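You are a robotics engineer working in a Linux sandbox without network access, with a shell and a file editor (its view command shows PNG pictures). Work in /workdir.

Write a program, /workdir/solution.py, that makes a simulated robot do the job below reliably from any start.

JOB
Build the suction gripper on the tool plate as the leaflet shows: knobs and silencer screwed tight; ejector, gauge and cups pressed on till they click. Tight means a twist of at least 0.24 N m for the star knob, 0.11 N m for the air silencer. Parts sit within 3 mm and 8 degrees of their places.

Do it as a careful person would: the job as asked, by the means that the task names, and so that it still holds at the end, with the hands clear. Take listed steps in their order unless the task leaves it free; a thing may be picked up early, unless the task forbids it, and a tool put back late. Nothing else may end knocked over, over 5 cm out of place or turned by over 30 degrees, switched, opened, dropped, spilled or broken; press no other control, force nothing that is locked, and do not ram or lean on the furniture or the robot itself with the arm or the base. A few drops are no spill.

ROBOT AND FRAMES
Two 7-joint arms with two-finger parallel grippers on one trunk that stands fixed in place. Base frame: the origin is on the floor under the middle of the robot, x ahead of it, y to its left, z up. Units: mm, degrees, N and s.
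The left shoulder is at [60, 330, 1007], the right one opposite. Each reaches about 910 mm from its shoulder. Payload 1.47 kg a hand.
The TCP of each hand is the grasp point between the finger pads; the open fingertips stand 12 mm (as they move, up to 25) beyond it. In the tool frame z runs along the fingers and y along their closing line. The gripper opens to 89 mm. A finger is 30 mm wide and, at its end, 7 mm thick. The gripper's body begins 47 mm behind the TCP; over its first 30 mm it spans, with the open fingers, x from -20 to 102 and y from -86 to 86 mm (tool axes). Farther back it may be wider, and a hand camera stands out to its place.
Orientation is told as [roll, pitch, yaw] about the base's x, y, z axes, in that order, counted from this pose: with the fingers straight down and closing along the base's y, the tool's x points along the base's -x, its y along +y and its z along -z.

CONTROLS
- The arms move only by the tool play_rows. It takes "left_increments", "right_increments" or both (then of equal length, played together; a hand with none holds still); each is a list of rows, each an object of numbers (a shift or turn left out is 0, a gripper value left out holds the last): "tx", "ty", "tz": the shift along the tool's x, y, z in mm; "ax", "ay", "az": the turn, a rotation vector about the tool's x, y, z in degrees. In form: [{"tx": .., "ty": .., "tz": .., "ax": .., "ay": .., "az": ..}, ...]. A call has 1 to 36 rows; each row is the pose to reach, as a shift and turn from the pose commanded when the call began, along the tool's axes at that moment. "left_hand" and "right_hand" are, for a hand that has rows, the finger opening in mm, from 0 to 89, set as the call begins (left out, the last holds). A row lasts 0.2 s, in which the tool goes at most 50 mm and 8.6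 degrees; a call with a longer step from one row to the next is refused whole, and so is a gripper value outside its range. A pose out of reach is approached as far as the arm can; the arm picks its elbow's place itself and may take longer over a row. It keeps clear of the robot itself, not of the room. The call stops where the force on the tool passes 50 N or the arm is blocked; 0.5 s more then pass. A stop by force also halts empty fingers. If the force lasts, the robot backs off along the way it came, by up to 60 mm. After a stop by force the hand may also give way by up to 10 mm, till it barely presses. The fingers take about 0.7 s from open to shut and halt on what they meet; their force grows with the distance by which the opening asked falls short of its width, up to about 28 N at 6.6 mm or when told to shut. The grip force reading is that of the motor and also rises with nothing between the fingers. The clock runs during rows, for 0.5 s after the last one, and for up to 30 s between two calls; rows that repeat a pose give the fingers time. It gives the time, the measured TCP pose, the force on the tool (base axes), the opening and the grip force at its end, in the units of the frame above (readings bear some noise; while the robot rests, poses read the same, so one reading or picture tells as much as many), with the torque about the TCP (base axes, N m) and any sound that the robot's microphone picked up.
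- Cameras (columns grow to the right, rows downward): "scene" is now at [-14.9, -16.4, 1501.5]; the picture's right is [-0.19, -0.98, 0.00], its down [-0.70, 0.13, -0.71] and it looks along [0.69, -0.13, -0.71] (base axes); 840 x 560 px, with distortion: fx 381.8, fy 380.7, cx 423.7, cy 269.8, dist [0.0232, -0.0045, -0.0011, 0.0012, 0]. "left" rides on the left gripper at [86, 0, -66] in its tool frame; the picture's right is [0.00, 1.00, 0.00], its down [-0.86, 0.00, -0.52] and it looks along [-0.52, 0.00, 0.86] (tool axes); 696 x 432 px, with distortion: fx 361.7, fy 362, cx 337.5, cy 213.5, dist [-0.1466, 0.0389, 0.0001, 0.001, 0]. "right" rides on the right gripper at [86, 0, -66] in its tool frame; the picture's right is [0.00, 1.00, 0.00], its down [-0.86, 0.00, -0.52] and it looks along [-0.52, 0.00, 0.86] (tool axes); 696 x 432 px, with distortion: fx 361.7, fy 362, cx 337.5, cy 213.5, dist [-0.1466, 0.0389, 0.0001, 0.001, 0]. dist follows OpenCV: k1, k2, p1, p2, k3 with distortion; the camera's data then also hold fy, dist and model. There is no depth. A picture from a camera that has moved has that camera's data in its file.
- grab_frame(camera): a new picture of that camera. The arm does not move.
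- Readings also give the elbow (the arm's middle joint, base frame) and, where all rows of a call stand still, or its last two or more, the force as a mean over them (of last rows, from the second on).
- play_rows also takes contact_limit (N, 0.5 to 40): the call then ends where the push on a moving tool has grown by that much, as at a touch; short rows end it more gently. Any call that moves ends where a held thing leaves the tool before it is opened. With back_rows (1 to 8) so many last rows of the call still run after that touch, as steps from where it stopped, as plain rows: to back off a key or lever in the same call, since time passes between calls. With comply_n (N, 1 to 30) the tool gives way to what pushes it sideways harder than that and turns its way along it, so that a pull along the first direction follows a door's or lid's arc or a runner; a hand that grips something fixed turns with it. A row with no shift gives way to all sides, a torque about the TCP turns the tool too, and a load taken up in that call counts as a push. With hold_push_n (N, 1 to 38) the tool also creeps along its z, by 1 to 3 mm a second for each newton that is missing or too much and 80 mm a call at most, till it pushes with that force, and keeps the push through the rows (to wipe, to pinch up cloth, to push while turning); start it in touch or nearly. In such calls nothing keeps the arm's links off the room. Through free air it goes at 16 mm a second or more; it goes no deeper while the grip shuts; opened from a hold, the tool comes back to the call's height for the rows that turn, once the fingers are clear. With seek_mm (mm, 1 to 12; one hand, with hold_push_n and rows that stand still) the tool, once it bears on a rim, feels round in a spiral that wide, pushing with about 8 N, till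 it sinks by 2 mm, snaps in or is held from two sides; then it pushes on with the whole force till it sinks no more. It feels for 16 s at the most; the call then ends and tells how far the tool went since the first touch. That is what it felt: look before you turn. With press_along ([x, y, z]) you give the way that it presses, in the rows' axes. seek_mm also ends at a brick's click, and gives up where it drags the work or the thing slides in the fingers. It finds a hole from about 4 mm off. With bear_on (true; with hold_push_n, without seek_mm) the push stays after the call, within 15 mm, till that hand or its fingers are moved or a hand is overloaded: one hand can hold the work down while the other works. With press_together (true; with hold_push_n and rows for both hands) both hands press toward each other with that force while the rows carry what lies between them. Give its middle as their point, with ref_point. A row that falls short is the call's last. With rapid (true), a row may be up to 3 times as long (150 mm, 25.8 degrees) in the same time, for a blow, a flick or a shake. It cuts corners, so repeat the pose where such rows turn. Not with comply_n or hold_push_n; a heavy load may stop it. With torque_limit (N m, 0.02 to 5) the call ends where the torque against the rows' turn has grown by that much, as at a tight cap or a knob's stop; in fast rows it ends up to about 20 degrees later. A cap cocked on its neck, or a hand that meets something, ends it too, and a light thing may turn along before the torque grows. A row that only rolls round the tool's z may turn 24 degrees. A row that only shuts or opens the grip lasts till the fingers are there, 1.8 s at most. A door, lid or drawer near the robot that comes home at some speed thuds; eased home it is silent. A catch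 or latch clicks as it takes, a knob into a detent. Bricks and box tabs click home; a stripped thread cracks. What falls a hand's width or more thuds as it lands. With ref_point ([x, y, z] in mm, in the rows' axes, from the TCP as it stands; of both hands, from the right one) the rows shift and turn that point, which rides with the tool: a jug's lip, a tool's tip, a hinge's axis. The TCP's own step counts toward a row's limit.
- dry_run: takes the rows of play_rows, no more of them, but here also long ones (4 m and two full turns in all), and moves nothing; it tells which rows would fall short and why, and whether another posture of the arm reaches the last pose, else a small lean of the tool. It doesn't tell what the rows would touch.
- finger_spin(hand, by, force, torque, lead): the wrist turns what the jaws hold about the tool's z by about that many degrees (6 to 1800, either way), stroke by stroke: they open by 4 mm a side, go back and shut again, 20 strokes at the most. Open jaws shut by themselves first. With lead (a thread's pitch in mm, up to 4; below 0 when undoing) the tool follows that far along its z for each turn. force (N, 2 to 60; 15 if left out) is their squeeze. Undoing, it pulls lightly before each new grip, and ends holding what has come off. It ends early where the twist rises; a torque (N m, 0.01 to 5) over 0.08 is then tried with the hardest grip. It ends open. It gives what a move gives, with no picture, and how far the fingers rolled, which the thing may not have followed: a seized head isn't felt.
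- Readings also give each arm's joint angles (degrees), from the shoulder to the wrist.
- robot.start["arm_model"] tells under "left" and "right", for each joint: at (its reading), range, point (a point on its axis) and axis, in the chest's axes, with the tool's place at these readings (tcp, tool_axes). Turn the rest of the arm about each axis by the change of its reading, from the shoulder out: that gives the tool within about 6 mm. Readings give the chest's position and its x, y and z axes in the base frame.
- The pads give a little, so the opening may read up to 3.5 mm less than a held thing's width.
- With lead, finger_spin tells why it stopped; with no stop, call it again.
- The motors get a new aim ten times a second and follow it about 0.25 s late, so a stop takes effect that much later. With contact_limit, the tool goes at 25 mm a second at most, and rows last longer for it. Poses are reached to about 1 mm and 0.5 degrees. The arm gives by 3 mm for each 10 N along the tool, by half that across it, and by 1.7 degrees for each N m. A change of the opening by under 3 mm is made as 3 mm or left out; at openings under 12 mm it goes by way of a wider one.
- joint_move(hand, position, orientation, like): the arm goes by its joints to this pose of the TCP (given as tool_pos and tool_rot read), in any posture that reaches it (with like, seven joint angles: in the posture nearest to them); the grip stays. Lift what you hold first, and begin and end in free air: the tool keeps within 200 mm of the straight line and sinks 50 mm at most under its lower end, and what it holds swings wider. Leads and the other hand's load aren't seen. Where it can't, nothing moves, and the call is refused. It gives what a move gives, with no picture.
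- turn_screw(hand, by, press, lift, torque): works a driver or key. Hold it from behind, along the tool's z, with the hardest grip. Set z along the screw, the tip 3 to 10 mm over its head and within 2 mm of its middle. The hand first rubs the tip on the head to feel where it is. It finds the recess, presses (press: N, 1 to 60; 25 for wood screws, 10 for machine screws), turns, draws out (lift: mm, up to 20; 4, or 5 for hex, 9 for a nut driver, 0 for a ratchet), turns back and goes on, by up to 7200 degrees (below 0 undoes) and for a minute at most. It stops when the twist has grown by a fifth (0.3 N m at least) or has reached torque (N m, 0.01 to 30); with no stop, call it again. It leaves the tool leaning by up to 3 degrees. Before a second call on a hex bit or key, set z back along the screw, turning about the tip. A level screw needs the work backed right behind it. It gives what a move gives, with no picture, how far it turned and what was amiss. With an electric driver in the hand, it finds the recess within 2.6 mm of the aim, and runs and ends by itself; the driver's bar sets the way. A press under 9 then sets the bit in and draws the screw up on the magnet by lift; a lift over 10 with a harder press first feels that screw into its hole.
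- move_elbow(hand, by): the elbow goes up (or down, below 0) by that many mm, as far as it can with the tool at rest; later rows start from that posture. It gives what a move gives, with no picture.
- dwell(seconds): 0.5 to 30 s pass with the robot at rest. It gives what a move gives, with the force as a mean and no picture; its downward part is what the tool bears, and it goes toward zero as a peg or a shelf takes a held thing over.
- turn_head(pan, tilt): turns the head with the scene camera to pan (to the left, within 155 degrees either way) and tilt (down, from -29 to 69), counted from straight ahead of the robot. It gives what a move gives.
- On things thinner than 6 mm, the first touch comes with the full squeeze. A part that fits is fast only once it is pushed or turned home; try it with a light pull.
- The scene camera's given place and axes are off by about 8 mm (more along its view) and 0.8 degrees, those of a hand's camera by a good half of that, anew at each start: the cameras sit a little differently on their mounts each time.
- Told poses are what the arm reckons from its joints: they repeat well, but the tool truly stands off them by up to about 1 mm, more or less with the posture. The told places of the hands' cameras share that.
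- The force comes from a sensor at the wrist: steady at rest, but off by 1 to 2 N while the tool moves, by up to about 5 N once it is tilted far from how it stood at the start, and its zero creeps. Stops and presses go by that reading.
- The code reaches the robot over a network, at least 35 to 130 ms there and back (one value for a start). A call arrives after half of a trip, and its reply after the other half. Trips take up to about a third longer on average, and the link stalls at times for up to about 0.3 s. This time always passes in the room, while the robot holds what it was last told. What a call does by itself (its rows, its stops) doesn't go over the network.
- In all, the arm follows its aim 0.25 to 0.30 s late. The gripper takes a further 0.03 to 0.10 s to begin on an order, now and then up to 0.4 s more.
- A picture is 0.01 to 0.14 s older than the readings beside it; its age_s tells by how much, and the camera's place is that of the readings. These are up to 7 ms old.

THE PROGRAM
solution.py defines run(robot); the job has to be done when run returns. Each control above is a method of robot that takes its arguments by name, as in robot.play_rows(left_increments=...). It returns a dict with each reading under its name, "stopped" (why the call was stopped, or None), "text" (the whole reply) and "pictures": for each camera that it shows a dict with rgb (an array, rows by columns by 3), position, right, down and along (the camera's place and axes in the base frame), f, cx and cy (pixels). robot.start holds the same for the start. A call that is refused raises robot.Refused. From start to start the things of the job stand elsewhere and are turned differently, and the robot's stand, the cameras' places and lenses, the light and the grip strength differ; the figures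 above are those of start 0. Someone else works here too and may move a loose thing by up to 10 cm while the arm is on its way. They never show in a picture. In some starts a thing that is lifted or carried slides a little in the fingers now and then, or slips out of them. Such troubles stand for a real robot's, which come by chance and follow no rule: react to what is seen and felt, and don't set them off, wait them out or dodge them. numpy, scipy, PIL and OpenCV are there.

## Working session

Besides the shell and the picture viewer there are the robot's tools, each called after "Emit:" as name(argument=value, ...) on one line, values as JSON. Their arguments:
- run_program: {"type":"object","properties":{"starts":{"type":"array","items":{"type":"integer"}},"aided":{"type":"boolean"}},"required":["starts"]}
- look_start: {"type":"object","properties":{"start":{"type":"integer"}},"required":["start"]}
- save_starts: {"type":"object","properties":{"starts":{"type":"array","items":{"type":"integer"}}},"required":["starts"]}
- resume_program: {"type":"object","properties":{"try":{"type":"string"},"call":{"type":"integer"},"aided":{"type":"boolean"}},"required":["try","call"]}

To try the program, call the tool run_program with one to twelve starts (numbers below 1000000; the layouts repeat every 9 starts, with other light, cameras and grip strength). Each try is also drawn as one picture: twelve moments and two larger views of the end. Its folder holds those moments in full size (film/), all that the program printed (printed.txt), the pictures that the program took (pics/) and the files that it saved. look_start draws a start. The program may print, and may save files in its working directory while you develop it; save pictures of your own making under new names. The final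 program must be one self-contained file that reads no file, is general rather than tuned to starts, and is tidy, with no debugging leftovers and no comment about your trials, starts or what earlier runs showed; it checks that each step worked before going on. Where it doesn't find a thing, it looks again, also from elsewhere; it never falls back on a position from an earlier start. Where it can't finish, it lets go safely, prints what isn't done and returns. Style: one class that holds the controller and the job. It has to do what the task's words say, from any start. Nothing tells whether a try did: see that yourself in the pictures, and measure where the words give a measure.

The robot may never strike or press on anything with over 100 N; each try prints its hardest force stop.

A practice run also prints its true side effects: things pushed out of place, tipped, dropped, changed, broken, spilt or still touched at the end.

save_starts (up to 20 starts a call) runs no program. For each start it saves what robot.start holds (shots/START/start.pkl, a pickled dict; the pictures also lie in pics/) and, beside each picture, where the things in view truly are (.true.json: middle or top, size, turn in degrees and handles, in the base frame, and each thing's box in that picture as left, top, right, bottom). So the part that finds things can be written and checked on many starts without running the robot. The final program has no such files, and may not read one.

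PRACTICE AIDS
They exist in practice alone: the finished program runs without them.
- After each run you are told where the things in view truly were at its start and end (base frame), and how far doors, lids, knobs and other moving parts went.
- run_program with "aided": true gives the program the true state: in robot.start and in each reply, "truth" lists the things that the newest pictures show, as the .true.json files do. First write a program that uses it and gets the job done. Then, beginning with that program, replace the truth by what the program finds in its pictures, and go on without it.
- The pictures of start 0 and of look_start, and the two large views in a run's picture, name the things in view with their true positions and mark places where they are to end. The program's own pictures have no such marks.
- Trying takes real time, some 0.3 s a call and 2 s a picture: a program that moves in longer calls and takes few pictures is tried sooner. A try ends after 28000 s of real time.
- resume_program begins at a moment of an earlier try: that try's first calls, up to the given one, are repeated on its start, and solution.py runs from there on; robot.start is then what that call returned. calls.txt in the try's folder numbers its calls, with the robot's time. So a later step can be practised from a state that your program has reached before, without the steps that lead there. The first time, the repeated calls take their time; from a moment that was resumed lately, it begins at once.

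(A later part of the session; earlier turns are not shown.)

```bash
cd /workdir; cat src/d_plan.py src/e_job.py
```

```text
    # ---------------------------------------------------------------- planning

    @staticmethod
    def reaches(hand, tool):
        """Whether a tool pose lies well within the arm's reach."""
        axis = tool[1][:, 2]
        back = SHOULDER[hand] - (tool[0] - WRIST_BACK * axis)
        along = back @ axis
        return (-105 < SIDE[hand] * wrap(heading_of(tool)) < 60
                and np.hypot(np.linalg.norm(back - along * axis) - WRIST_OFFSET, along) < WRIST_REACH)

    def scenery(self, but=None):
        """Points on all known things, save one loose part."""
        things = [("plate", self.plate)] + self.built()
        things += [(thing.name, thing.pose) for thing in self.loose if thing is not but]
        return np.vstack([placed(pose, SKELETONS[name]) for name, pose in things])

    def obstacles(self, near, but=None):
        points = self.scenery(but)
        return np.vstack([points[np.linalg.norm(points[:, :2] - near[:2], axis=1) < 200], near - 500 * UP])

    def safe_height(self, start, end):
        """The height of the TCP at which the hand and its load clear all things along a way."""
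        points, way = self.scenery(), (end - start)[:2]
        share = np.clip((points[:, :2] - start[:2]) @ way / max(way @ way, 1e-6), 0, 1)
        near = np.linalg.norm(points[:, :2] - start[:2] - share[:, None] * way, axis=1) < 160
        return max(points[near, 2].max(initial=0), self.bench + 40) + 62

    def clearance(self, tool, gap, points, load=None):
        """The least distance from the hand, and from a load given as (name, pose), to some points."""
        pieces = self.finger_boxes(gap) + [box((-20, 102), (-gap / 2 - 42, gap / 2 + 42), (-77, -47)),
                                           box((-45, 105), (-60, 60), (-260, -77))]
        local = ((points - tool[0]) @ tool[1]).astype(np.float32)
        x, y, z = local[:, 0], np.abs(local[:, 1]), local[:, 2]
        least = min(np.max([low[0] - x, x - high[0], low[1] - y, y - high[1], low[2] - z, z - high[2]], axis=0).min()
                    for low, high in ((piece[0], piece[-1]) for piece in pieces) if high[1] > 0)
        if load is not None and PARTS[load[0]].round:
            part, away = PARTS[load[0]], points - load[1][0]
            least = min(least, np.maximum(np.linalg.norm(away[:, :2], axis=1) - part.width / 2,
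                                          np.maximum(-away[:, 2], away[:, 2] - part.height)).min())
        return float(least)

    @staticmethod
    def grip_pose(name, pose, heading, tilt):
        """The tool pose that has a standing part just ahead of the fingers' lowest corner."""
        part = PARTS[name]
        rotation = lean(heading, tilt)
        corner = pose[0] + part.low * UP - turn(heading * UP) @ [2, 0, 0]
        return corner - rotation @ [-15, 0, fingertip(part.width)], rotation

    @staticmethod
    def awkwardness(hand, point, heading):
        return abs(wrap(heading - bearing(point - SHOULDER[hand]))) / 30

    def tilts_for(self, hand, name, place):
        """The tilts of a hand with which it can work a part at its place."""
        swings = (-STROKE / 2, STROKE / 2) if name in THREADS else (0,) if PARTS[name].round else ()
        outward = bearing(place[0] - SHOULDER[hand])
        return [tilt for tilt in PARTS[name].tilts
                if all(self.reaches(hand, self.grip_pose(name, shifted(place, 20 * UP), outward + swing, tilt))
                       for swing in swings)]

    def hand_for(self, pose):
        return "left" if pose[0][1] > self.plate[0][1] else "right"

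    def plan_grip(self, thing, place):
        """The roomiest way to take a part from the bench; None if there is none."""
        name, pose, part, hand = thing.name, thing.pose, PARTS[thing.name], self.hand_for(thing.pose)
        period = 180 if not part.round else 180 / 7 if name == "knob" else 10
        first = yaw_of(pose) + 90 * (name == "knob") if period != 10 else 0
        points = self.obstacles(pose[0], but=thing)
        tilts, options = self.tilts_for(hand, name, place), []
        for heading in wrap(first + period * np.arange(round(360 / period))):
            for tilt in tilts:
                tool = self.grip_pose(name, pose, heading, tilt)
                if self.reaches(hand, tool) and self.reaches(hand, shifted(tool, 90 * UP)):
                    cost = self.awkwardness(hand, pose[0], heading) + abs(tilt - part.tilts[0]) / 5
                    if name in ("ejector", "gauge"):
                        there = self.grip_pose(name, place, heading + yaw_of(place) - yaw_of(pose), tilt)
                        cost += 6 * (not self.reaches(hand, there))
                    options += [(cost, tool, UP), (cost + 2, tool, -tool[1][:, 2])]
        best = None
        for cost, tool, way in sorted(options, key=lambda option: option[0]):
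            if best and best.merit >= ROOM - cost:
                break
            room = min(self.clearance(shifted(tool, shift), part.width + PLAY, points,
                                      (name, shifted(pose, shift)) if shift.any() else None)
                       for shift in (0 * way, 15 * way, 35 * way, 60 * way, 60 * way + 30 * UP))
            merit = min(room, ROOM) + 3 * min(room - 4, 0) - cost
            if best is None or merit > best.merit:
                best = SimpleNamespace(thing=thing, hand=hand, tool=tool, way=way, room=room, merit=merit)
        return best

    def plan_place(self, place):
        """The pose in which the held part is best put on its place; None if the hand can't."""
        name, grip, hand = self.load.name, self.load.grip, self.hand
        offset = yaw_of(chain(self.here, grip)) - heading_of(self.here)
        if name in THREADS:
            choices = [[self.first_heading(place) + offset]]
        else:
            choices = [[yaw_of(place)] + [yaw_of(place) + 180] * (name == "arm")] * (name in ("ejector", "arm", "gauge"))
            choices += [np.arange(-180, 180, 10) + offset] * PARTS[name].round
        points = self.obstacles(place[0])
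        for yaws in choices:
            options = []
            for yaw in yaws:
                pose = upright(place[0], yaw)
                tool = chain(pose, inverse(grip))
                if self.reaches(hand, tool):
                    room = min(self.clearance(shifted(tool, rise * UP), PARTS[name].width + PLAY, points)
                               for rise in (0, 20, 40))
                    if room > 1 or len(yaws) > 2 or not PARTS[name].round or name in THREADS:
                        options.append((min(room, ROOM) - self.awkwardness(hand, place[0], yaw - offset), yaw))
            if options:
                return upright(place[0], max(options)[1])
        return None

    def first_heading(self, place):
        """The heading at which the working hand begins a screwing stroke."""
        return bearing(place[0] - SHOULDER[self.hand]) + STROKE / 2

    # ---------------------------------------------------------------- finding

    def find_plate(self):
        """Looks for the tool plate, then views it from several sides to measure it and the camera."""
        side = SIDE[self.hand]
        for x, y in ((650, 110), (650, -40), (520, 110), (650, 260), (760, 160), (520, -40)):
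            self.go((np.array([x, y * side, 990.0]), lean(-20 * side, 31)), rest=2)
            view = self.look()
            first = self.spot_plate(view)
            if first:
                break
        else:
            raise Trouble("the tool plate was not found")
        sightings = [(view, first)]
        for offset, heading, tilt in (((-70, 0, 95), 0, 35), ((-10, 20, 115), -80, 45), ((-90, 0, 115), -25, 15),
                                      ((-40, 0, 115), -25, 50), ((-40, 50, 140), -40, 35)):
            pose = first.pose[0] + np.multiply(offset, (1, side, 1)), lean(heading * side, tilt)
            if len(sightings) < 5 and self.reaches(self.hand, pose):
                self.go(pose, rest=2)
                view = self.look()
                fit = self.spot_plate(view)
                sightings += [(view, fit)] * bool(fit)
        if len(sightings) < 3 or self.calibrate(sightings) > 1:
            raise Trouble("the tool plate could not be measured")

    def notice(self, view):
        """Brings the list of loose parts up to date with a picture; returns those that it shows."""
        shown = []
        for name in {name for name, *_ in STEPS[len(self.fitted):]}:
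            for pose in self.spot(view, name):
                known = [thing for thing in self.loose if thing.name == name and apart(thing.pose, pose) < 12]
                thing = known[0] if known else SimpleNamespace(name=name, sightings=0, failures=0)
                thing.pose, thing.sightings = pose, thing.sightings + 1
                self.loose += [thing] * (not known)
                shown.append(thing)
        for thing in [thing for thing in self.loose if not any(thing is other for other in shown)]:
            if not self.in_frame(view, thing.pose[0] + PARTS[thing.name].height * UP):
                continue
            others = self.built() + [(other.name, other.pose) for other in shown]
            fit = self.fit_loose(view, thing.name, thing.pose, others)
            if fit.seen >= 15 and fit.support > 0.65:
                thing.pose = fit.pose
                shown.append(thing)
            elif fit.seen >= 15 and fit.support < 0.45:
                self.forget(thing)
        return shown

    def forget(self, thing):
        self.loose = [other for other in self.loose if other is not thing]

    def survey(self, spots):
        """Looks over the bench from some spots, given as (ahead, outward) of the plate."""
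        for ahead, outward in spots:
            pose = self.plate[0] + (ahead, outward * SIDE[self.hand], 200), lean(0, 33)
            if self.reaches(self.hand, pose):
                self.travel(pose, 89)
                self.notice(self.look())

    def measure(self, view, place):
        """Where a place on the plate truly is, as a picture shows the plate, ejector and arms round it."""
        things = [("plate", self.plate)] + self.built()
        model = [(placed(chain(inverse(place), pose), points), paint, role) for name, pose in things
                 if name not in PARTS or not PARTS[name].round for points, paint, role in MODELS[name]]
        others = [(name, pose) for name, pose in things[1:] if PARTS[name].round]
        if self.load:
            others.append((self.load.name, chain(view.tool, self.load.grip)))
        fit = self.fit(view, model, place, (1.5, 1.5, 1, 0, 0, 0.5), others, reach=3)
        trusted = fit.seen >= 40 and fit.support > 0.6 and apart(fit.pose, place) < 1.5
        return at_height(fit.pose, place[0][2]) if trusted else place

    # ---------------------------------------------------------------- taking and bringing

    def fetch(self, name, place):
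        """Finds a part of one kind and picks it up."""
        searches = [(hand, spots) for spots in (NEAR_SPOTS, WIDE_SPOTS) for hand in sorted(SIDE, key=self.hand.__ne__)]
        for _ in range(16):
            plans = [self.plan_grip(thing, place) for thing in self.loose if thing.name == name]
            plans = [plan for plan in plans if plan and plan.thing.failures < 3]
            if plans:
                plan = max(plans, key=lambda plan: plan.merit + 5 * (plan.thing.sightings > 1) - 10 * plan.thing.failures)
                if self.pick_up(plan, place):
                    return
                plan.thing.failures += 1
            elif searches:
                hand, spots = searches.pop(0)
                self.use(hand)
                self.survey(spots)
        raise Trouble(f"no {name} was found that could be picked up")

    def pick_up(self, plan, place):
        """Approaches a part, looking again on the way, and takes it; tells whether that worked."""
        thing, part = plan.thing, PARTS[plan.thing.name]
        self.use(plan.hand)
        above = shifted(plan.tool, 60 * plan.way - 20 * turn(heading_of(plan.tool) * UP)[:, 0])
        self.travel(at_height(above, max(above[0][2] + 25, self.safe_height(above[0], above[0]))), 89)
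        self.notice(self.look())
        plan = self.plan_grip(thing, place)
        if not any(thing is other for other in self.loose) or not plan or plan.hand != self.hand:
            return False
        above = shifted(plan.tool, 60 * plan.way)
        self.travel(at_height(above, max(above[0][2], self.safe_height(above[0], above[0]))), part.width + PLAY)
        self.go(above)
        self.settle(shifted(plan.tool, 45 * plan.way))
        expected = thing.pose
        shown = self.notice(self.look())
        if not any(thing is other for other in shown) or apart(thing.pose, expected) > 4:
            self.go(above)
            return False
        turned = 0 if part.round else wrap(yaw_of(thing.pose) - yaw_of(expected), 180)
        self.go(shifted(about(self.here, expected[0], turned), thing.pose[0] - expected[0]))
        start = self.here
        if self.feel(-45 * plan.way, limit=6, step=6):
            self.go(start, above)
            return False
        self.set_gap(0)
        if not part.width - SQUASH.get(part.name, 0) - 3.5 < self.gap() < part.width + 2.5:
            self.set_gap(part.width + PLAY)
            self.go(start, above)
            return False
        grip = chain(inverse(self.tool()), thing.pose)
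        grip[0][1] = 0
        self.load = SimpleNamespace(name=part.name, grip=grip, gap=self.gap(), home=thing.pose)
        self.forget(thing)
        self.check_load(self.look())
        self.go(above)
        return True

    def check_load(self, view):
        """Measures how the part lies in the fingers."""
        load = self.load
        if self.gap() < load.gap - 4:
            self.load = None
            raise Trouble(f"the {load.name} slipped out of the fingers")
        pose = chain(view.tool, load.grip)
        squared = (pose[0], turn((heading_of(view.tool) - yaw_of(pose)) * UP) @ pose[1]) if load.name == "cup" else pose
        slack = (2, 2, 0, 0, 0, 3 if load.name == "knob" else 0 if PARTS[load.name].round else 1)
        fit = self.fit(view, MODELS["squeezed cup" if load.name == "cup" else load.name], squared, slack, reach=5)
        if fit.support > 0.6:
            load.grip = chain(inverse(view.tool), chain(fit.pose, chain(inverse(squared), pose)))
        return fit

    def bring(self, place):
        """Carries the held part to just over its place; returns that place as seen from there."""
        part = PARTS[self.load.name]
        over = (part.rim - part.seat + 4) * UP
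        place = self.plan_place(place)
        if place is None:
            raise Trouble(f"the {part.name} can't be brought to its place")
        self.travel(shifted(chain(place, inverse(self.load.grip)), over + 14 * UP))
        view = self.look()
        self.check_load(view)
        place = self.measure(view, place)
        self.settle(shifted(chain(place, inverse(self.load.grip)), over))
        return place

    def let_go(self, name):
        self.set_gap(min(max(self.gap(), PARTS[name].width) + PLAY, 89))
        self.load = None
        self.go(at_height(self.here, max(self.safe_height(self.here[0], self.here[0]), self.here[0][2] + 40)))

    def set_down(self):
        """Stands the held part on the bench again."""
        load = self.load
        tool = chain(load.home, inverse(load.grip))
        self.travel(shifted(tool, 10 * UP))
        self.feel(-14 * UP)
        self.let_go(load.name)
        self.loose.append(SimpleNamespace(name=load.name, pose=load.home, sightings=2, failures=0))

    # ---------------------------------------------------------------- joining

    def rise(self, place, grips=None):
        """How high the load stands over its place."""
        grips = grips or {self.hand: self.load.grip}
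        return float(np.mean([chain(self.tool(hand), grip)[0][2] for hand, grip in grips.items()]) - place[0][2])

    def engage(self, name, place, grips):
        """Lowers the load till it touches, trying again a little aside where it has landed on a rim."""
        part = PARTS[name]
        rims = [(part.rim, [(offset, 0) for offset in SEARCH])]
        rims += [(PIN_TOP, [(0 * UP, angle) for angle in (0.8, -0.8, 1.6, -1.6, 2.5, -2.5)])] * (name == "arm")
        for rim, tries in rims:
            engaged = rim - part.seat - min(2.0, 0.55 * (rim - part.entry))
            starts = {hand: shifted(self.aim[hand], (rim - part.seat + 4 - self.rise(place, grips)) * UP)
                      for hand in grips}
            for offset, angle in tries:
                if self.rise(place, grips) < engaged:
                    break
                poses = {hand: shifted(about(start, place[0], angle), offset) for hand, start in starts.items()}
                if offset.any() or angle:
                    self.play({hand: [at_height(self.aim[hand], pose[0][2]), pose, pose] for hand, pose in poses.items()})
                self.play({hand: self.line(self.aim[hand], shifted(pose, (part.seat - rim - 7) * UP), 3)
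                           for hand, pose in poses.items()}, contact_limit=8)
            if self.rise(place, grips) >= engaged:
                raise Trouble(f"the {name} did not find its way in")

    def push(self, force, zero):
        """One step toward pushing straight down with a force, and with none sideways."""
        error = self.force() - zero - force * UP
        self.go(shifted(self.here, np.clip(error * (0.15, 0.15, 0.7), -4, 4)), rest=2)
        return self.force()[2] - zero[2]

    def relax(self, zero):
        for _ in range(10):
            if np.linalg.norm(self.force() - zero) < 2.5:
                break
            self.push(0, zero)

    def slide_home(self, place, zero):
        for _ in range(6):
            if self.rise(place) < 1.8:
                return
            self.push(4, zero)
            self.feel(-(self.rise(place) + 3) * UP)
        raise Trouble(f"the {self.load.name} did not slide home")

    def press_home(self, place, zero):
        force = 5.0
        for _ in range(20):
            if self.clicked or force > 30:
                break
            force = self.push(force + 5, zero)
        self.relax(zero)
        if not self.clicked or self.rise(place) > 3:
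            raise Trouble(f"the {self.load.name} did not click home")

    def screw_home(self, place):
        """Turns the held part on its stud, stroke by stroke, till it is tight."""
        name, thread = self.load.name, THREADS[self.load.name]
        tilt = self.tilts_for(self.hand, name, place)[0]
        place = at_height(chain(self.tool(), self.load.grip), place[0][2])
        axis, start = place[0], self.grip_pose(name, place, self.first_heading(place), tilt)

        def arc(pose, first, last):
            return [about(pose, axis, angle) for angle in np.linspace(first, last, 11)[1:]]

        self.go(shifted(self.here, -3 * UP))
        self.play({self.hand: arc(self.here, 0, -STROKE)})
        self.load, slow, firm = None, 0, 0
        for stroke in range(1, thread.strokes + 15):
            angle = wrap(heading_of(self.here) - heading_of(start))
            back = self.line(self.here, about(start, axis, angle)) + arc(start, angle, 0)
            self.play({self.hand: [self.here] * 2 + back}, PARTS[name].width + 10)
            zero = self.twist(axis)
            self.set_gap(0)
            if self.gap() < PARTS[name].width - 4:
                raise Trouble(f"the {name} is no longer on its stud")
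            if not slow:
                if self.play({self.hand: arc(start, 0, -STROKE)}, torque_limit=thread.snug):
                    slow, firm = 2, 0
                continue
            slow -= 1
            for angle in np.arange(thread.step, STROKE, thread.step):
                self.go(about(start, axis, -angle))
                firm += self.twist(axis) - zero >= thread.firm
                if firm >= 4:
                    if stroke < 0.7 * thread.strokes:
                        raise Trouble(f"the {name} jammed before it was home")
                    return
        raise Trouble(f"the {name} did not come tight")

    def put_on(self, name, spot):
        """Fetches a part and fixes it at a spot on the plate."""
        if self.load is None:
            self.fetch(name, chain(self.plate, spot))
        place = self.bring(chain(self.plate, spot))
        zero, self.clicked = self.force(), False
        self.engage(name, place, {self.hand: self.load.grip})
        if name in THREADS:
            self.screw_home(place)
        elif PARTS[name].entry > PARTS[name].seat:
            self.press_home(place, zero)
        else:
            self.slide_home(place, zero)
        self.let_go(name)

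    def pass_over(self, start, goal):
        """Takes the arm by its rods with both hands and moves it from one set of pins to the other."""
        grips = {}
        for hand, side in SIDE.items():
            self.hand = hand
            arm = chain(self.plate, start)
            rods = [chain(arm, upright([x, 0, 30])) for x in (-ROD_X, ROD_X)]
            rod = max(rods, key=lambda pose: side * pose[0][1])
            rotation = lean(-25 * side, 30)
            offset = -turn(-25 * side * UP) @ [4, 0, 0] - rotation @ [-15, 0, fingertip(8)]
            self.travel((rod[0] + offset + 55 * UP, rotation), 30)
            self.settle((self.measure(self.look(), rod)[0] + offset, rotation))
            grips[hand] = chain(inverse(self.tool()), arm)
        self.play({hand: [self.aim[hand]] * 2 for hand in SIDE}, 0)
        try:
            for shift in (45 * UP, self.plate[1] @ (goal[0] - start[0]), -15 * UP):
                ends = {hand: shifted(self.aim[hand], shift) for hand in SIDE}
                if (min(self.gap(hand) for hand in SIDE) < 4 or
                        self.play({hand: self.line(self.aim[hand], end, 12) + [end] * 2 for hand, end in ends.items()})):
                    raise Trouble("the arm was not held by both hands")
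            self.engage("arm", chain(self.plate, goal), grips)
        finally:
            self.play({hand: [self.aim[hand]] * 2 for hand in SIDE}, 30)
            self.play({hand: self.line(self.aim[hand], shifted(self.aim[hand], 90 * UP)) for hand in SIDE})

    # ---------------------------------------------------------------- the job

    def do_step(self, name, spot):
        """One step of the leaflet.  An arm whose pins are too far for one hand goes by way of the others."""
        if name == "arm" and not self.reaches("left", self.grip_pose(name, chain(self.plate, spot), -90, 25)):
            halfway = (spot[0] * (-1, 1, 1), spot[1])
            self.put_on(name, halfway)
            self.fitted.append((name, halfway))
            try:
                self.pass_over(halfway, spot)
            finally:
                self.fitted.pop()
        else:
            self.put_on(name, spot)
        self.fitted.append((name, spot))

    def prepare(self):
        self.take_posture()
        for hand in ("right", "left"):
            self.use(hand) if self.plates else setattr(self, "hand", hand)
            self.find_plate()
            self.survey(NEAR_SPOTS)

    def build(self):
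        while len(self.fitted) < len(STEPS):
            name, x, y, yaw = STEPS[len(self.fitted)]
            for attempt in range(4):
                try:
                    self.do_step(name, upright([x, y, PARTS[name].seat], yaw))
                    break
                except Trouble as trouble:
                    print(f"Trouble: {trouble}")
                    if self.load and self.gap() > self.load.gap - 4:
                        self.set_down()
                    else:
                        self.let_go(name)
            else:
                raise Trouble("gave up")
        self.park()
```

```bash
cd /workdir; cat dev/mk.sh dev/res.sh dev/x_log.py dev/full.py dev/resume.py dev/off.py dev/v.py; nproc; free -g; ls runs/022_start1
```

```text
cd /workdir; cat src/[a-y]_*.py dev/x_log.py dev/$1.py > solution.py; python3 -m pyflakes solution.py 2>/dev/null | head
# usage: res.sh RUN step  -> builds a solution that resumes there; prints the call number
cd /workdir
cat > dev/resume.py <<F
def run(robot):
    j=X(robot,('$1',$2))
    try:
        j.build(); j.log('DONE real %.0f'%(time.time()-j.t0))
    except Exception: traceback.print_exc(file=__import__('sys').stdout)
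    finally: j.save()
F
sh dev/mk.sh resume; grep -E "^ *$2 .*== cp" runs/$1/printed.txt

import pickle,os,time,traceback
np.set_printoptions(precision=1,suppress=True,linewidth=200)
class Proxy:
    def __init__(s,r): s.r=r; s.n=0; s.start=r.start; s.Refused=r.Refused; s.last={}
    def __getattr__(s,k):
        f=getattr(s.r,k)
        def g(**kw):
            s.n+=1; s.last=f(**kw); return s.last
        return g
def fp(p): return '(%.1f %.1f %.1f y%.0f t%.0f)'%(*p[0],yaw_of(p),tilt_of(p))
class X(GripperBuilder):
    shots=[]; VERB=1
    def __init__(self,robot,resume=None):
        super().__init__(Proxy(robot)); self.t0=time.time()
        if resume:
            d=pickle.load(open('/workdir/runs/'+resume[0]+'/cp.pkl','rb'))[resume[1]]; d=pickle.loads(d); self.robot.n=d.pop('n'); self.__dict__.update(d); self.t0=time.time()
    CP={}
    def log(self,*a): print('%4d %5.0f'%(self.robot.n,self.state['t']),*a)
    def cp(self,tag):
        d={k:v for k,v in self.__dict__.items() if k not in('robot',)}; d['n']=self.robot.n
        d['state']={k:v for k,v in self.state.items() if k!='pictures'}
        self.CP[self.robot.n]=pickle.dumps(d); self.log('== cp',tag,'real %.0f'%(time.time()-self.t0))
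    def truth(self,name=None):
        T=self.robot.last.get('truth') or []
        if isinstance(T,dict): T=T.get('things',T)
        return [t for t in T if name is None or name in t['name']]
    def look(self):
        v=super().look(); shot=self.robot.last['pictures'][self.hand]
        rec={k:x for k,x in shot.items() if k!='rgb'}
        import copy,sys
        rec.update(jpg=cv2.imencode('.jpg',shot['rgb'][:,:,::-1],[1,95,cv2.IMWRITE_JPEG_SAMPLING_FACTOR,cv2.IMWRITE_JPEG_SAMPLING_FACTOR_444])[1],cam=self.hand,tool=v.tool,gap=v.gap,mount=dict(self.mount),n=self.robot.n,plates=dict(self.plates),load=copy.deepcopy(self.load),fitted=list(self.fitted),loose=copy.deepcopy(self.loose),truth=self.truth(),by=sys._getframe(1).f_code.co_name)
        v.idx=len(self.shots); self.shots.append(rec); return v
    def save(self):
        pickle.dump(self.shots,open('shots.pkl','wb')); pickle.dump(self.CP,open('cp.pkl','wb'))
    def play(self,paths,gap=None,**o):
        r=super().play(paths,gap,**o)
        extra=[x[:140] for x in self.state['text'].split('\n') if not x.startswith(('t:','left_','right_','chest','head','left joints','right joints')) and 'as much as was asked' not in x and 'torque grew' not in x and x.strip() and 'truth' not in x[:8]]
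        if extra: self.log('   !',extra)
        if self.VERB>1 or (o.get('contact_limit') and (r or getattr(self,'place',None) is not None)):
            p=getattr(self,'place',None); L=self.load
            if L and p is not None:
                q=chain(self.tool(),L.grip); self.log('     touch' if r else '     free',q[0]-p[0],'F',self.force(),'gap',self.gap())
            else: self.log('     touch' if r else '     free',[self.tool(h)[0] for h in paths],[self.state[h+'_ft_force'] for h in paths])
        return r
    def calibrate(self,s):
        r=super().calibrate(s); self.log('cal',self.hand,len(s),'%.2f'%r,fp(self.plate)); return r
    def notice(self,view):
        old={id(t):(t,t.pose) for t in self.loose}; r=super().notice(view); new={id(t):t for t in self.loose}
        ch=['+%s%s'%(t.name,t.pose[0][:2].round().astype(int)) for k,t in new.items() if k not in old]+['-%s%s'%(t.name,p[0][:2].round().astype(int)) for k,(t,p) in old.items() if k not in new]
        if ch: self.log('  notice #%d'%view.idx,*ch)
        return r
    def pick_up(self,plan,place):
        self.place=None; self.log('  pick',plan.thing.name,fp(plan.thing.pose),'hd %.0f tilt %.0f room %.1f'%(wrap(heading_of(plan.tool)),180-tilt_of(plan.tool),plan.room),'slant'*int(plan.way[2]<.99))
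        r=super().pick_up(plan,place)
        if not r: self.log('  PICK FAILED',self.state['stopped'],self.gap())
        return r
    def check_load(self,view):
        L=self.load; g=chain(view.tool,L.grip); r=super().check_load(view); q=chain(view.tool,L.grip)
        T=[t for t in self.truth(L.name) if np.linalg.norm(np.array(t['centre'][:2])-q[0][:2])<25]
        tr=''.join(' true %s tilt %s'%(np.array(t['centre'])-q[0],t['tilt']) for t in T)
        self.log('   load #%d'%view.idx,q[0]-g[0],'sup %.2f/%d gap %.1f'%(r.support,r.seen,self.gap()),tr); return r
    def measure(self,view,place):
        r=super().measure(view,place); self.log('   measure #%d'%view.idx,r[0]-place[0],'%.1f'%wrap(yaw_of(r)-yaw_of(place)),'FAILED'*(r is place),'hd %.0f'%wrap(heading_of(view.tool))); self.place=r; return r
    def press_home(self,place,zero):
        self.fs=[]
        try: return super().press_home(place,zero)
        finally: self.log('   press',' '.join(self.fs),'rise %.1f'%self.rise(place))
    def push(self,force,zero):
        r=super().push(force,zero)
        if force and hasattr(self,'fs'): self.fs.append('%.0f/%.1f'%(r,self.rise(self.place)))
        return r
    def twist(self,p):
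        r=super().twist(p); self.tw.append('%.2f'%r); return r
    def screw_home(self,place):
        self.tw=[]
        try: return super().screw_home(place)
        finally: self.log('   screw',len(self.tw),' '.join(self.tw))
    def do_step(self,name,spot):
        self.cp(len(self.fitted)); self.log('STEP',len(self.fitted),name,spot[0]); return super().do_step(name,spot)
def run(robot):
    j=X(robot)
    try:
        j.prepare(); j.build(); j.log('DONE real %.0f'%(time.time()-j.t0))
    except Exception: traceback.print_exc(file=__import__('sys').stdout)
    finally: j.save()
def run(robot):
    j=X(robot,('020_start0',5))
    try:
        j.build(); j.log('DONE real %.0f'%(time.time()-j.t0))
    except Exception: traceback.print_exc(file=__import__('sys').stdout)
    finally: j.save()
import sys,pickle,json,glob,time,copy; sys.path.insert(0,'/workdir/dev')
from mont import mont
exec(''.join(open(f).read() for f in sorted(glob.glob('/workdir/src/[a-y]_*.py'))))
np.set_printoptions(precision=2,suppress=True,linewidth=170)
def shots(run): return pickle.load(open('/workdir/runs/'+run+'/shots.pkl','rb'))
def at(s):
    j=GripperBuilder.__new__(GripperBuilder); j.mount=s['mount']; j.plates=s['plates']; j.hand=s['cam']; j.load=copy.deepcopy(s['load']); j.loose=copy.deepcopy(s['loose']); j.fitted=list(s['fitted']); j.aim={s['cam']:s['tool']}
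    j.state={s['cam']+'_finger_gap':s['gap']}
    rgb=cv2.imdecode(s['jpg'],1)[:,:,::-1]
    v=j.make_view(s['cam'],dict(s,rgb=rgb),s['tool'],s['gap']); v.rgb=rgb
    return j,v
def canvas(v,sc=2): return cv2.resize((255*np.clip(v.image/1.7,0,1)**0.7).astype(np.uint8),None,fx=sc,fy=sc,interpolation=cv2.INTER_CUBIC)
def dots(im,px,sc,col,r=0):
    for a in px:
        x,y=((a+.5)*sc-.5).round().astype(int)
        if 0<=x<im.shape[1] and 0<=y<im.shape[0]: cv2.circle(im,(int(x),int(y)),r,col,-1)
def proj(j,v,P): return j.pixels(v,j.flatten(j.camera(v),np.atleast_2d(P)))
def draw(j,v,items,sc=2,im=None):
    im=canvas(v,sc) if im is None else im
    for model,pose in items:
        for sp,a,n,p in j.outline(v,model,pose): dots(im,a,sc,(255,0,255),1 if sc>2 else 0)
    return im
"""python3 dev/v.py RUN 'idx list' cols scale [crop]"""
import sys,pickle,cv2,numpy as np; sys.path.insert(0,'/workdir/dev')
from mont import mont
S=pickle.load(open('/workdir/runs/'+sys.argv[1]+'/shots.pkl','rb'))
ims=[]
for i in eval(sys.argv[2]):
    im=cv2.imdecode(S[i]['jpg'],1)[:,:,::-1].copy()
    if len(sys.argv)>5: im=im[170:432,190:490].copy()
    im=(255*(im/255.)**0.75).astype(np.uint8)
    cv2.putText(im,str(i),(3,16),0,0.55,(255,0,255),2); ims.append(im)
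mont(ims,'/workdir/pics/m.png',int(sys.argv[3]),float(sys.argv[4]))
2
               total        used        free      shared  buff/cache   available
Mem:               3           0           3           0           0           3
Swap:              0           0           0
calls.txt
cp.pkl
film
film.png
pics
printed.txt
shots.pkl
solution.py
```

```bash
cd /workdir; cat runs/022_start1/printed.txt | cut -c1-200 | head -230
```

```text
  11    20 cal right 5 0.20 (709.8 -19.9 785.5 y0 t0)
  13    23   notice #5 +cup[ 735 -355] +cup[ 735 -249] +cup[ 800 -220] +spring[ 630 -289] +spring[ 639 -204] +spring[ 649 -334] +bush[ 673 -405]
  15    26   notice #6 +cup[ 717 -162] +spring[ 582 -286] +bush[ 555 -216] +bush[ 637 -147]
  17    28   notice #7 +bush[ 524 -154]
  28    44 cal left 5 0.18 (711.5 -20.5 785.5 y-0 t0)
  30    48   notice #13 +gauge[750 413] +silencer[738 329] +arm[793 247]
  32    50   notice #14 +knob[570 320] +knob[579 243] +ejector[671 368] +arm[675 128]
  34    53 == cp 0 real 49
  34    53 STEP 0 ejector [0. 0. 0.]
  34    53   pick ejector (671.2 367.7 740.5 y-100 t0) hd -100 tilt 40 room 15.5 
  36    58   notice #16 +arm[810 246]
  44    68    load #18 [ 0.4 -0.2 -0. ] sup 0.85/183 gap 28.1 
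  47    74    load #19 [ 0.1 -0.2  0. ] sup 0.91/186 gap 28.1 
  47    74    measure #19 [-0.4 -0.   0. ] 0.1  hd -90
  51    80      touch [ 0.4 -0.5  2.5] F [-0.7  0.6  0.9] gap 28.1
  57    87    ! ['heard: snap']
  66    98    press 6/2.4 9/2.4 14/2.3 17/2.2 21/2.0 24/0.9 rise 1.0
  68   101 == cp 1 real 90
  68   101 STEP 1 arm [70.  0.  0.]
  68   101   pick arm (675.3 126.9 740.4 y-29 t0) hd -29 tilt 25 room 24.2 
  81   118    load #22 [0.4 0.4 0. ] sup 1.00/151 gap 30.0  true [-1.8  0.3 36.9] tilt 0
  84   123    load #23 [0. 0. 0.] sup 0.43/152 gap 30.0  true [-1.3  2.  31. ] tilt 1
  84   123    measure #23 [-0.  -0.6  0. ] 0.1  hd -90
  89   130      touch [-0.1 -0.3  6.6] F [-0.5  0.8 -1.5] gap 30.0
  91   133      touch [-0.2  0.3  6.5] F [-0.8 -0.1  0.1] gap 30.0
  93   135      touch [-0.2  0.3  6.5] F [-0.5  0.4 -1.2] gap 30.0
  95   138      touch [-0.2  0.3  6.5] F [-0.1  0.  -0.7] gap 30.0
  97   140      touch [-0.1 -0.4  6.8] F [-0.4  0.6 -0.9] gap 30.0
  99   143      touch [-0.  -0.2  6.8] F [-0.7  1.  -0.7] gap 30.0
 101   145      touch [ 0.1 -0.3  6.8] F [-0.7  0.7 -1. ] gap 30.0
Trouble: the arm did not slide home
 103   151      touch [ 33.6 148.4 -38.4] F [-0.8  0.4 -2.4] gap 30.0
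 105   154 == cp 1 real 138
 105   154 STEP 1 arm [70.  0.  0.]
 105   154   pick arm (675.4 127.5 741.1 y-29 t0) hd -29 tilt 25 room 24.9 
 118   168    load #26 [0.3 0.5 0. ] sup 1.00/150 gap 30.0  true [-1.4 -0.  36.9] tilt 0
 121   174    load #27 [-0. -0. -0.] sup 1.00/150 gap 30.0  true [-1.4  0.9 37.2] tilt 0
 121   174    measure #27 [ 0.1 -0.6  0. ] 0.1  hd -90
 126   182      free [ 0.1 -0.3  0.3] F [-2.6  3.1  2.1] gap 30.0
 130   189    measure #28 [-0.4 -0.2  0. ] 0.1  hd -25
 136   197    measure #29 [-0.3 -0.4  0. ] -0.1  hd 25
 143   212      touch [array([778.6,  78.4, 846.3]), array([ 777. , -118.5,  847.8])] [[-1.4, 0.0, -0.5], [-0.7, 0.0, 0.2]]
 145   214 == cp 2 real 189
 145   214 STEP 2 arm [-70.   0.   0.]
 145   214   pick arm (793.6 247.2 740.0 y-3 t0) hd -3 tilt 25 room 3.8 
 148   220   notice #30 -arm[810 246]
 159   233    load #32 [0.4 0.5 0. ] sup 1.00/152 gap 30.0  true [-2.3 -0.  36.9] tilt 0
 162   240    load #33 [-0.  -0.1 -0. ] sup 1.00/154 gap 30.0  true [-1.9  1.4 36.4] tilt 0
 162   240    measure #33 [-0.  -0.5  0. ] -0.1  hd -90
 167   247      touch [ 0.6 -0.  11.5] F [-0.8  0.7 -2.2] gap 30.0
 169   250      touch [-0.4  0.1  9.4] F [ 0.   0.6 -2.9] gap 30.0
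 171   252      touch [-0.2 -0.1  3.4] F [-0.3  0.2 -2.8] gap 30.0
 173   255      touch [-0.3 -0.3  0.3] F [-0.8  0.2 -2.2] gap 30.0
 175   258 == cp 3 real 222
 175   258 STEP 3 knob [70.  0. 16.]
 175   258   pick knob (579.3 242.7 740.5 y-0 t0) hd -13 tilt 40 room 12.2 
 188   277    load #36 [0.1 0.5 0. ] sup 0.90/105 gap 34.3  true [-1.4 -0.  10.2] tilt 0
 191   283    load #37 [-0. -0.  0.] sup 0.85/106 gap 34.3  true [-0.9  0.5  9.3] tilt 0
 191   283    measure #37 [-0.3  0.4  0. ] -0.5  hd 13
 196   289      touch [0.1 0.5 8.7] F [-0.6 -0.3 -0.3] gap 34.1
 290   521    screw 35 0.01 0.03 -0.00 0.06 0.01 0.03 -0.00 0.02 0.04 0.02 0.01 0.01 0.02 0.02 0.09 -0.00 0.03 0.02 0.02 0.04 0.01 0.04 0.03 -0.00 0.02 -0.00 0.04 -0.00 0.01 0.48 0.46 0.30 0.45 0.29 0
 292   525 == cp 4 real 406
 292   525 STEP 4 knob [-70.   0.  16.]
 292   525   pick knob (570.1 319.4 740.5 y19 t0) hd 6 tilt 35 room 95.7 
 306   542    load #40 [-0.3  0.6  0. ] sup 0.85/105 gap 34.3  true [-1.6 -0.  10.4] tilt 1
 309   549    load #41 [ 0.1  0.  -0. ] sup 0.80/105 gap 34.3  true [-1.3  0.7 10.6] tilt 1
 309   549    measure #41 [-0.2 -0.3  0. ] 0.1  hd 8
 314   555      touch [0.5 1.1 9.4] F [-0.2  0.4 -0.5] gap 34.3
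 316   558      touch [0.6 0.8 8.8] F [-1.8  1.7  0.4] gap 34.1
 318   560      touch [0.8 0.6 8.8] F [-0.8  0.4 -0.4] gap 34.1
 320   563      touch [0.6 0.7 9.1] F [-0.5  0.4  0. ] gap 34.1
 322   566      touch [-0.   0.2  9.5] F [-0.5  0.6  0.4] gap 34.1
 324   568      touch [ 1.   1.3 11.4] F [ 0.7  1.5 -0.6] gap 34.8
 326   571      touch [ 1.  -2.1 13. ] F [-0.8  0.1  0.3] gap 34.8
 328   574      touch [ 2.8  0.9 11.8] F [-1.4  1.2 -0.8] gap 34.3
 330   577      touch [ 2.7  0.9 11.6] F [-0.8  0.2  0.1] gap 34.3
 332   579      touch [ 2.3  1.3 11.7] F [-1.2 -0.6  0.7] gap 34.3
 334   582      touch [ 2.2  1.2 11.9] F [-0.1 -0.4 -0.3] gap 34.3
 336   585      touch [ 1.5  1.1 12. ] F [ 2.4 -1.  -0.8] gap 34.3
 338   587      touch [ 0.4  0.6 13.3] F [ 0.8 -0.1 -0.3] gap 34.1
 340   590      touch [ 0.5  0.6 13.4] F [2.  0.9 0. ] gap 34.1
 342   592      touch [ 0.6  0.6 13.1] F [-0.1  2.   0.3] gap 34.1
 344   595      touch [ 0.6  0.6 13. ] F [-1.4  3.9  1.4] gap 34.1
 346   598      touch [ 1.4  0.5 11.4] F [-1.4  3.1 -0.2] gap 34.1
 348   600      touch [ 1.8  0.6 11.3] F [-3.5  3.1  1.2] gap 34.1
Trouble: the knob did not find its way in
 350   608      touch [-69.4 340.1 -57. ] F [-1.1  0.1  0.5] gap 34.1
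 352   611 == cp 4 real 466
 352   611 STEP 4 knob [-70.   0.  16.]
 352   611   pick knob (569.9 319.4 740.6 y18 t0) hd 6 tilt 35 room 95.9 
 364   623    load #44 [-0.3  0.4  0. ] sup 0.81/105 gap 34.3  true [-2.   0.4 10.3] tilt 1
 367   629    load #45 [ 0.  0. -0.] sup 0.74/105 gap 34.3  true [-1.2  0.  10.6] tilt 1
 367   629    measure #45 [-0.2 -0.1  0. ] 0.1  hd 7
 372   636      touch [-0.2  0.2  8. ] F [-0.7 -0.1  0. ] gap 34.1
 467   874    screw 36 0.02 0.01 0.01 0.02 0.02 0.00 -0.03 0.03 0.03 0.04 0.00 0.02 0.04 0.04 0.04 0.01 0.03 0.05 0.01 0.00 0.02 0.02 0.01 0.02 -0.02 0.01 0.02 0.01 0.01 0.24 0.34 0.27 0.39 0.57 0.44 
 469   877 == cp 5 real 635
 469   877 STEP 5 silencer [  0. -25.  26.]
 469   877   pick silencer (736.6 328.3 740.6 y0 t0) hd 0 tilt 35 room 30.7 
 481   892    load #48 [ 0.4  0.5 -0. ] sup 0.62/50 gap 24.7 
 484   898    load #49 [0. 0. 0.] sup 0.58/50 gap 24.7 
 484   898    measure #49 [-0.3  0.3  0. ] -0.1  hd 8
 489   904      touch [0.6 0.3 5.1] F [-0.8  0.  -0.2] gap 24.7
 536  1015    screw 18 0.06 0.02 0.01 0.02 -0.01 0.03 -0.00 0.03 0.02 -0.02 0.01 -0.01 0.02 0.02 0.42 0.51 0.45 0.40
 538  1018 == cp 6 real 735
 538  1018 STEP 6 gauge [ 0. 29. 26.]
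 538  1018   pick gauge (749.7 413.4 740.4 y-154 t0) hd 10 tilt 35 room 416.5 
 551  1034    load #52 [-0.2  0.5  0. ] sup 0.97/78 gap 35.3 
 554  1041    load #53 [0. 0. 0.] sup 0.49/78 gap 35.3 
 554  1041    measure #53 [-0.3  0.3  0. ] -0.1  hd -10
 559  1047      touch [ 0.9  0.7 11.5] F [-1.1  0.  -0.5] gap 35.3
 561  1050      touch [ 1.6  0.2 12.9] F [-0.9  0.3 -0.4] gap 35.3
 563  1054      touch [1.2 1.1 3.8] F [-0.7  0.   0.1] gap 35.3
 569  1061    ! ['heard: snap']
 578  1072    press 6/3.8 9/3.7 13/3.6 16/3.6 20/3.4 22/2.0 rise 2.1
 580  1075 == cp 7 real 775
 580  1075 STEP 7 bush [70. 97. 21.]
 580  1075   pick bush (555.3 -215.9 740.5 y0 t0) hd 10 tilt 40 room 19.9 
 594  1094    load #56 [-0.1 -0.4  0. ] sup 0.97/71 gap 18.7  true [0.4 0.2 7.5] tilt 0
 597  1101    load #57 [-0.  -0.1 -0. ] sup 0.83/71 gap 18.7  true [0.9 1.1 7.9] tilt 0
 597  1101    measure #57 [-0.1 -0.1  0. ] -0.1  hd 30
 602  1107      touch [ 0.5 -0.5 51.3] F [-0.2 -0.1  0. ] gap 18.7
 604  1113      free [-0.1 -0.3 -0.6] F [-1.6 -0.6  3.2] gap 18.7
 606  1115 == cp 8 real 802
 606  1115 STEP 8 bush [ 70. -97.  21.]
 606  1115   pick bush (524.0 -155.2 740.5 y0 t0) hd 20 tilt 40 room 55.9 
 619  1132    load #60 [ 0.3 -0.3  0. ] sup 0.94/71 gap 18.7  true [0.4 0.9 7.5] tilt 0
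 622  1137    load #61 [ 0. -0. -0.] sup 0.83/71 gap 18.7  true [1.  0.8 8. ] tilt 0
 622  1137    measure #61 [-0.7  0.   0. ] -0.1  hd 20
 627  1147      free [-0.2 -0.2 -0.5] F [-1.5 -0.8  3. ] gap 18.7
 629  1149 == cp 9 real 829
 629  1149 STEP 9 bush [-70.  97.  21.]
 629  1149   pick bush (672.1 -404.6 740.4 y0 t0) hd 0 tilt 40 room 15.2 
 642  1165    load #64 [-0.4 -0.4  0. ] sup 0.96/70 gap 18.7  true [0.6 0.2 7.5] tilt 0
 645  1172    load #65 [ 0.1  0.1 -0. ] sup 0.83/70 gap 18.7  true [-0.1  0.9  7.9] tilt 0
 645  1172    measure #65 [-0.6 -0.2  0. ] 0.1  hd 30
 650  1178      touch [ 0.1 -0.2 51.7] F [-0.6 -0.8 -0.3] gap 18.7
 652  1184      free [ 0.  -0.1 -0.2] F [-1.5 -0.8  3.2] gap 18.7
 654  1187 == cp 10 real 858
 654  1187 STEP 10 bush [-70. -97.  21.]
 654  1187   pick bush (637.3 -148.5 740.3 y0 t0) hd 80 tilt 45 room 8.7 slant
 667  1203    load #68 [0.3 0.  0. ] sup 0.61/71 gap 18.7  true [0.3 0.9 7.4] tilt 0
 670  1209    load #69 [ 0.1 -0.   0. ] sup 0.68/72 gap 18.7  true [-0.   0.8  7.6] tilt 0
 670  1209    measure #69 [ 0.2 -0.4  0. ] 0.2  hd 20
 674  1217      free [ 0.3 -0.2  0.2] F [-1.8 -0.6  5. ] gap 18.7
 676  1220 == cp 11 real 893
 676  1220 STEP 11 spring [70. 97. 37.]
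 676  1220   pick spring (638.7 -204.7 740.4 y0 t0) hd 10 tilt 40 room 20.7 
 689  1234    load #72 [ 0.2 -0.7  0. ] sup 0.67/33 gap 16.3  true [ 0.6  1.3 12.6] tilt 0
 692  1240    load #73 [ 0.1 -0.1 -0. ] sup 0.88/32 gap 16.3  true [ 0.3  0.5 12.7] tilt 1
 692  1240    measure #73 [-0.1 -0.1  0. ] -0.1  hd 20
 697  1248      free [ 0.6 -0.3 -0.6] F [-1.3 -2.2  3.3] gap 16.3
 699  1251 == cp 12 real 926
 699  1251 STEP 12 spring [ 70. -97.  37.]
 699  1251   pick spring (628.5 -290.4 740.4 y0 t0) hd 0 tilt 40 room 11.6 
 712  1268    load #76 [ 0.1 -0.7 -0. ] sup 0.74/34 gap 16.8  true [ 0.2  1.2 12.6] tilt 0
 715  1273    load #77 [ 0.  -0.3 -0. ] sup 0.65/34 gap 16.8  true [ 0.3  1.4 13.3] tilt 0
 715  1273    measure #77 [-0.6 -0.   0. ] -0.1  hd 20
 720  1281      free [ 0.1 -0.4 -0.5] F [ 1.  -2.8  2.3] gap 16.8
 722  1284 == cp 13 real 955
 722  1284 STEP 13 spring [-70.  97.  37.]
 722  1284   pick spring (647.9 -334.4 740.3 y0 t0) hd 0 tilt 40 room 25.4 
 733  1297    load #80 [-0.1 -0.7  0. ] sup 0.62/34 gap 16.8  true [ 0.9  1.3 12.6] tilt 0
 736  1303    load #81 [ 0.  -0.1 -0. ] sup 0.71/35 gap 16.8  true [-0.   0.4 13.1] tilt 0
 736  1303    measure #81 [-0.7 -0.   0. ] 0.2  hd 30
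 741  1311      free [ 0.5 -0.4 -0.4] F [-0.4 -0.1  2.8] gap 16.8
 743  1314 == cp 14 real 985
 743  1314 STEP 14 spring [-70. -97.  37.]
 743  1314   pick spring (582.2 -286.8 740.4 y0 t0) hd 0 tilt 40 room 77.8 
 756  1331    load #84 [ 0.1 -0.8  0. ] sup 0.63/35 gap 16.8  true [ 0.3  0.7 12.6] tilt 0
 759  1336    load #85 [ 0.1 -0.2 -0. ] sup 0.71/34 gap 16.8  true [ 0.2  1.4 12.8] tilt 0
 759  1336    measure #85 [-0.3 -0.   0. ] 0.1  hd 20
 764  1345      free [ 0.8 -0.4 -0.1] F [ 0.2 -1.9  4.2] gap 16.8
 766  1348 == cp 15 real 1020
 766  1348 STEP 15 cup [70. 97. 63.]
 766  1348   pick cup (799.5 -220.0 740.3 y0 t0) hd 10 tilt 40 room 14.2 
 779  1363    load #88 [ 0.6 -0.4  0. ] sup 1.00/90 gap 37.2  true [ 1.   1.  20.8] tilt 1
 782  1369    load #89 [-0.  0.  0.] sup 1.00/90 gap 37.2  true [-0.1  0.7 21. ] tilt 1
 782  1369    measure #89 [ 0.1 -0.3  0. ] -0.2  hd 30
 787  1375      touch [ 0.2 -0.5  8.6] F [-0.6  0.   0.6] gap 37.2
 794  1384    ! ['heard: snap']
 800  1392    press 5/8.5 7/8.5 10/8.5 13/8.5 17/8.5 19/8.4 12/-2.8 rise -2.8
 802  1394 == cp 16 real 1085
 802  1394 STEP 16 cup [ 70. -97.  63.]
 802  1394   pick cup (733.2 -355.0 740.4 y0 t0) hd 0 tilt 40 room 24.6 
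 814  1411    load #92 [ 0.3 -0.4  0. ] sup 0.99/90 gap 37.2  true [ 1.1  0.9 20.6] tilt 1
 816  1414    ! ['stopped in row 5 (right hand): the held thing left the tool; the commanded pose is now the measured one']
Trouble: a move was stopped in row 5 (right hand): the held thing left the tool
 818  1416 == cp 16 real 1104
 818  1416 STEP 16 cup [ 70. -97.  63.]
 818  1416   pick cup (734.4 -250.2 739.9 y0 t0) hd 10 tilt 40 room 16.5 
 831  1431    load #95 [ 0.4 -0.4  0. ] sup 0.99/92 gap 37.7  true [ 0.   0.5 20.6] tilt 0
 834  1436    load #96 [0. 0. 0.] sup 0.30/115 gap 43.9  true [ 0.2  0.7 21.7] tilt 0
 834  1436    measure #96 [-0.8  0.   0. ] -0.2  hd 20
 839  1442      free [ 0.2 -0.5  0. ] F [-1.  -0.4  2.7] gap 43.9
 844  1449    ! ['heard: snap']
 852  1459    press 7/-0.2 11/-0.2 14/-0.3 18/-0.4 20/-1.5 rise -1.6
 854  1461 == cp 17 real 1158
 854  1461 STEP 17 cup [-70.  97.  63.]
 854  1461   pick cup (716.3 -163.1 740.2 y0 t0) hd 60 tilt 45 room 10.9 
 867  1477    load #99 [ 0.4 -0.1  0. ] sup 1.00/91 gap 37.7  true [-0.4  1.  20.7] tilt 0
 870  1484    load #100 [0. 0. 0.] sup 0.31/114 gap 43.9  true [-0.5  0.6 21.5] tilt 0
 870  1484    measure #100 [-0.1  0.1  0. ] 0.1  hd 40
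 875  1490      free [ 0.3 -0.6 -0.4] F [-1.8 -0.7  4.3] gap 43.9
 879  1495    ! ['heard: snap']
 887  1505    press 8/-0.5 13/-0.5 16/-0.6 20/-1.5 rise -1.6
 889  1508 == cp 18 real 1218
 889  1508 STEP 18 cup [-70. -97.  63.]
Trouble: no cup was found that could be picked up
 926  1558 == cp 18 real 1265
 926  1558 STEP 18 cup [-70. -97.  63.]
Trouble: no cup was found that could be picked up
 963  1607 == cp 18 real 1302
 963  1607 STEP 18 cup [-70. -97.  63.]
Trouble: no cup was found that could be picked up
1000  1656 == cp 18 real 1338
1000  1656 STEP 18 cup [-70. -97.  63.]
Trouble: no cup was found that could be picked up
Traceback (most recent call last):
  File "solution.py", line 1198, in run
    j.prepare(); j.build(); j.log('DONE real %.0f'%(time.time()-j.t0))
                 ~~~~~~~^^
  File "solution.py", line 1113, in build
    raise Trouble("gave up")
<run_path>.Trouble: gave up
```

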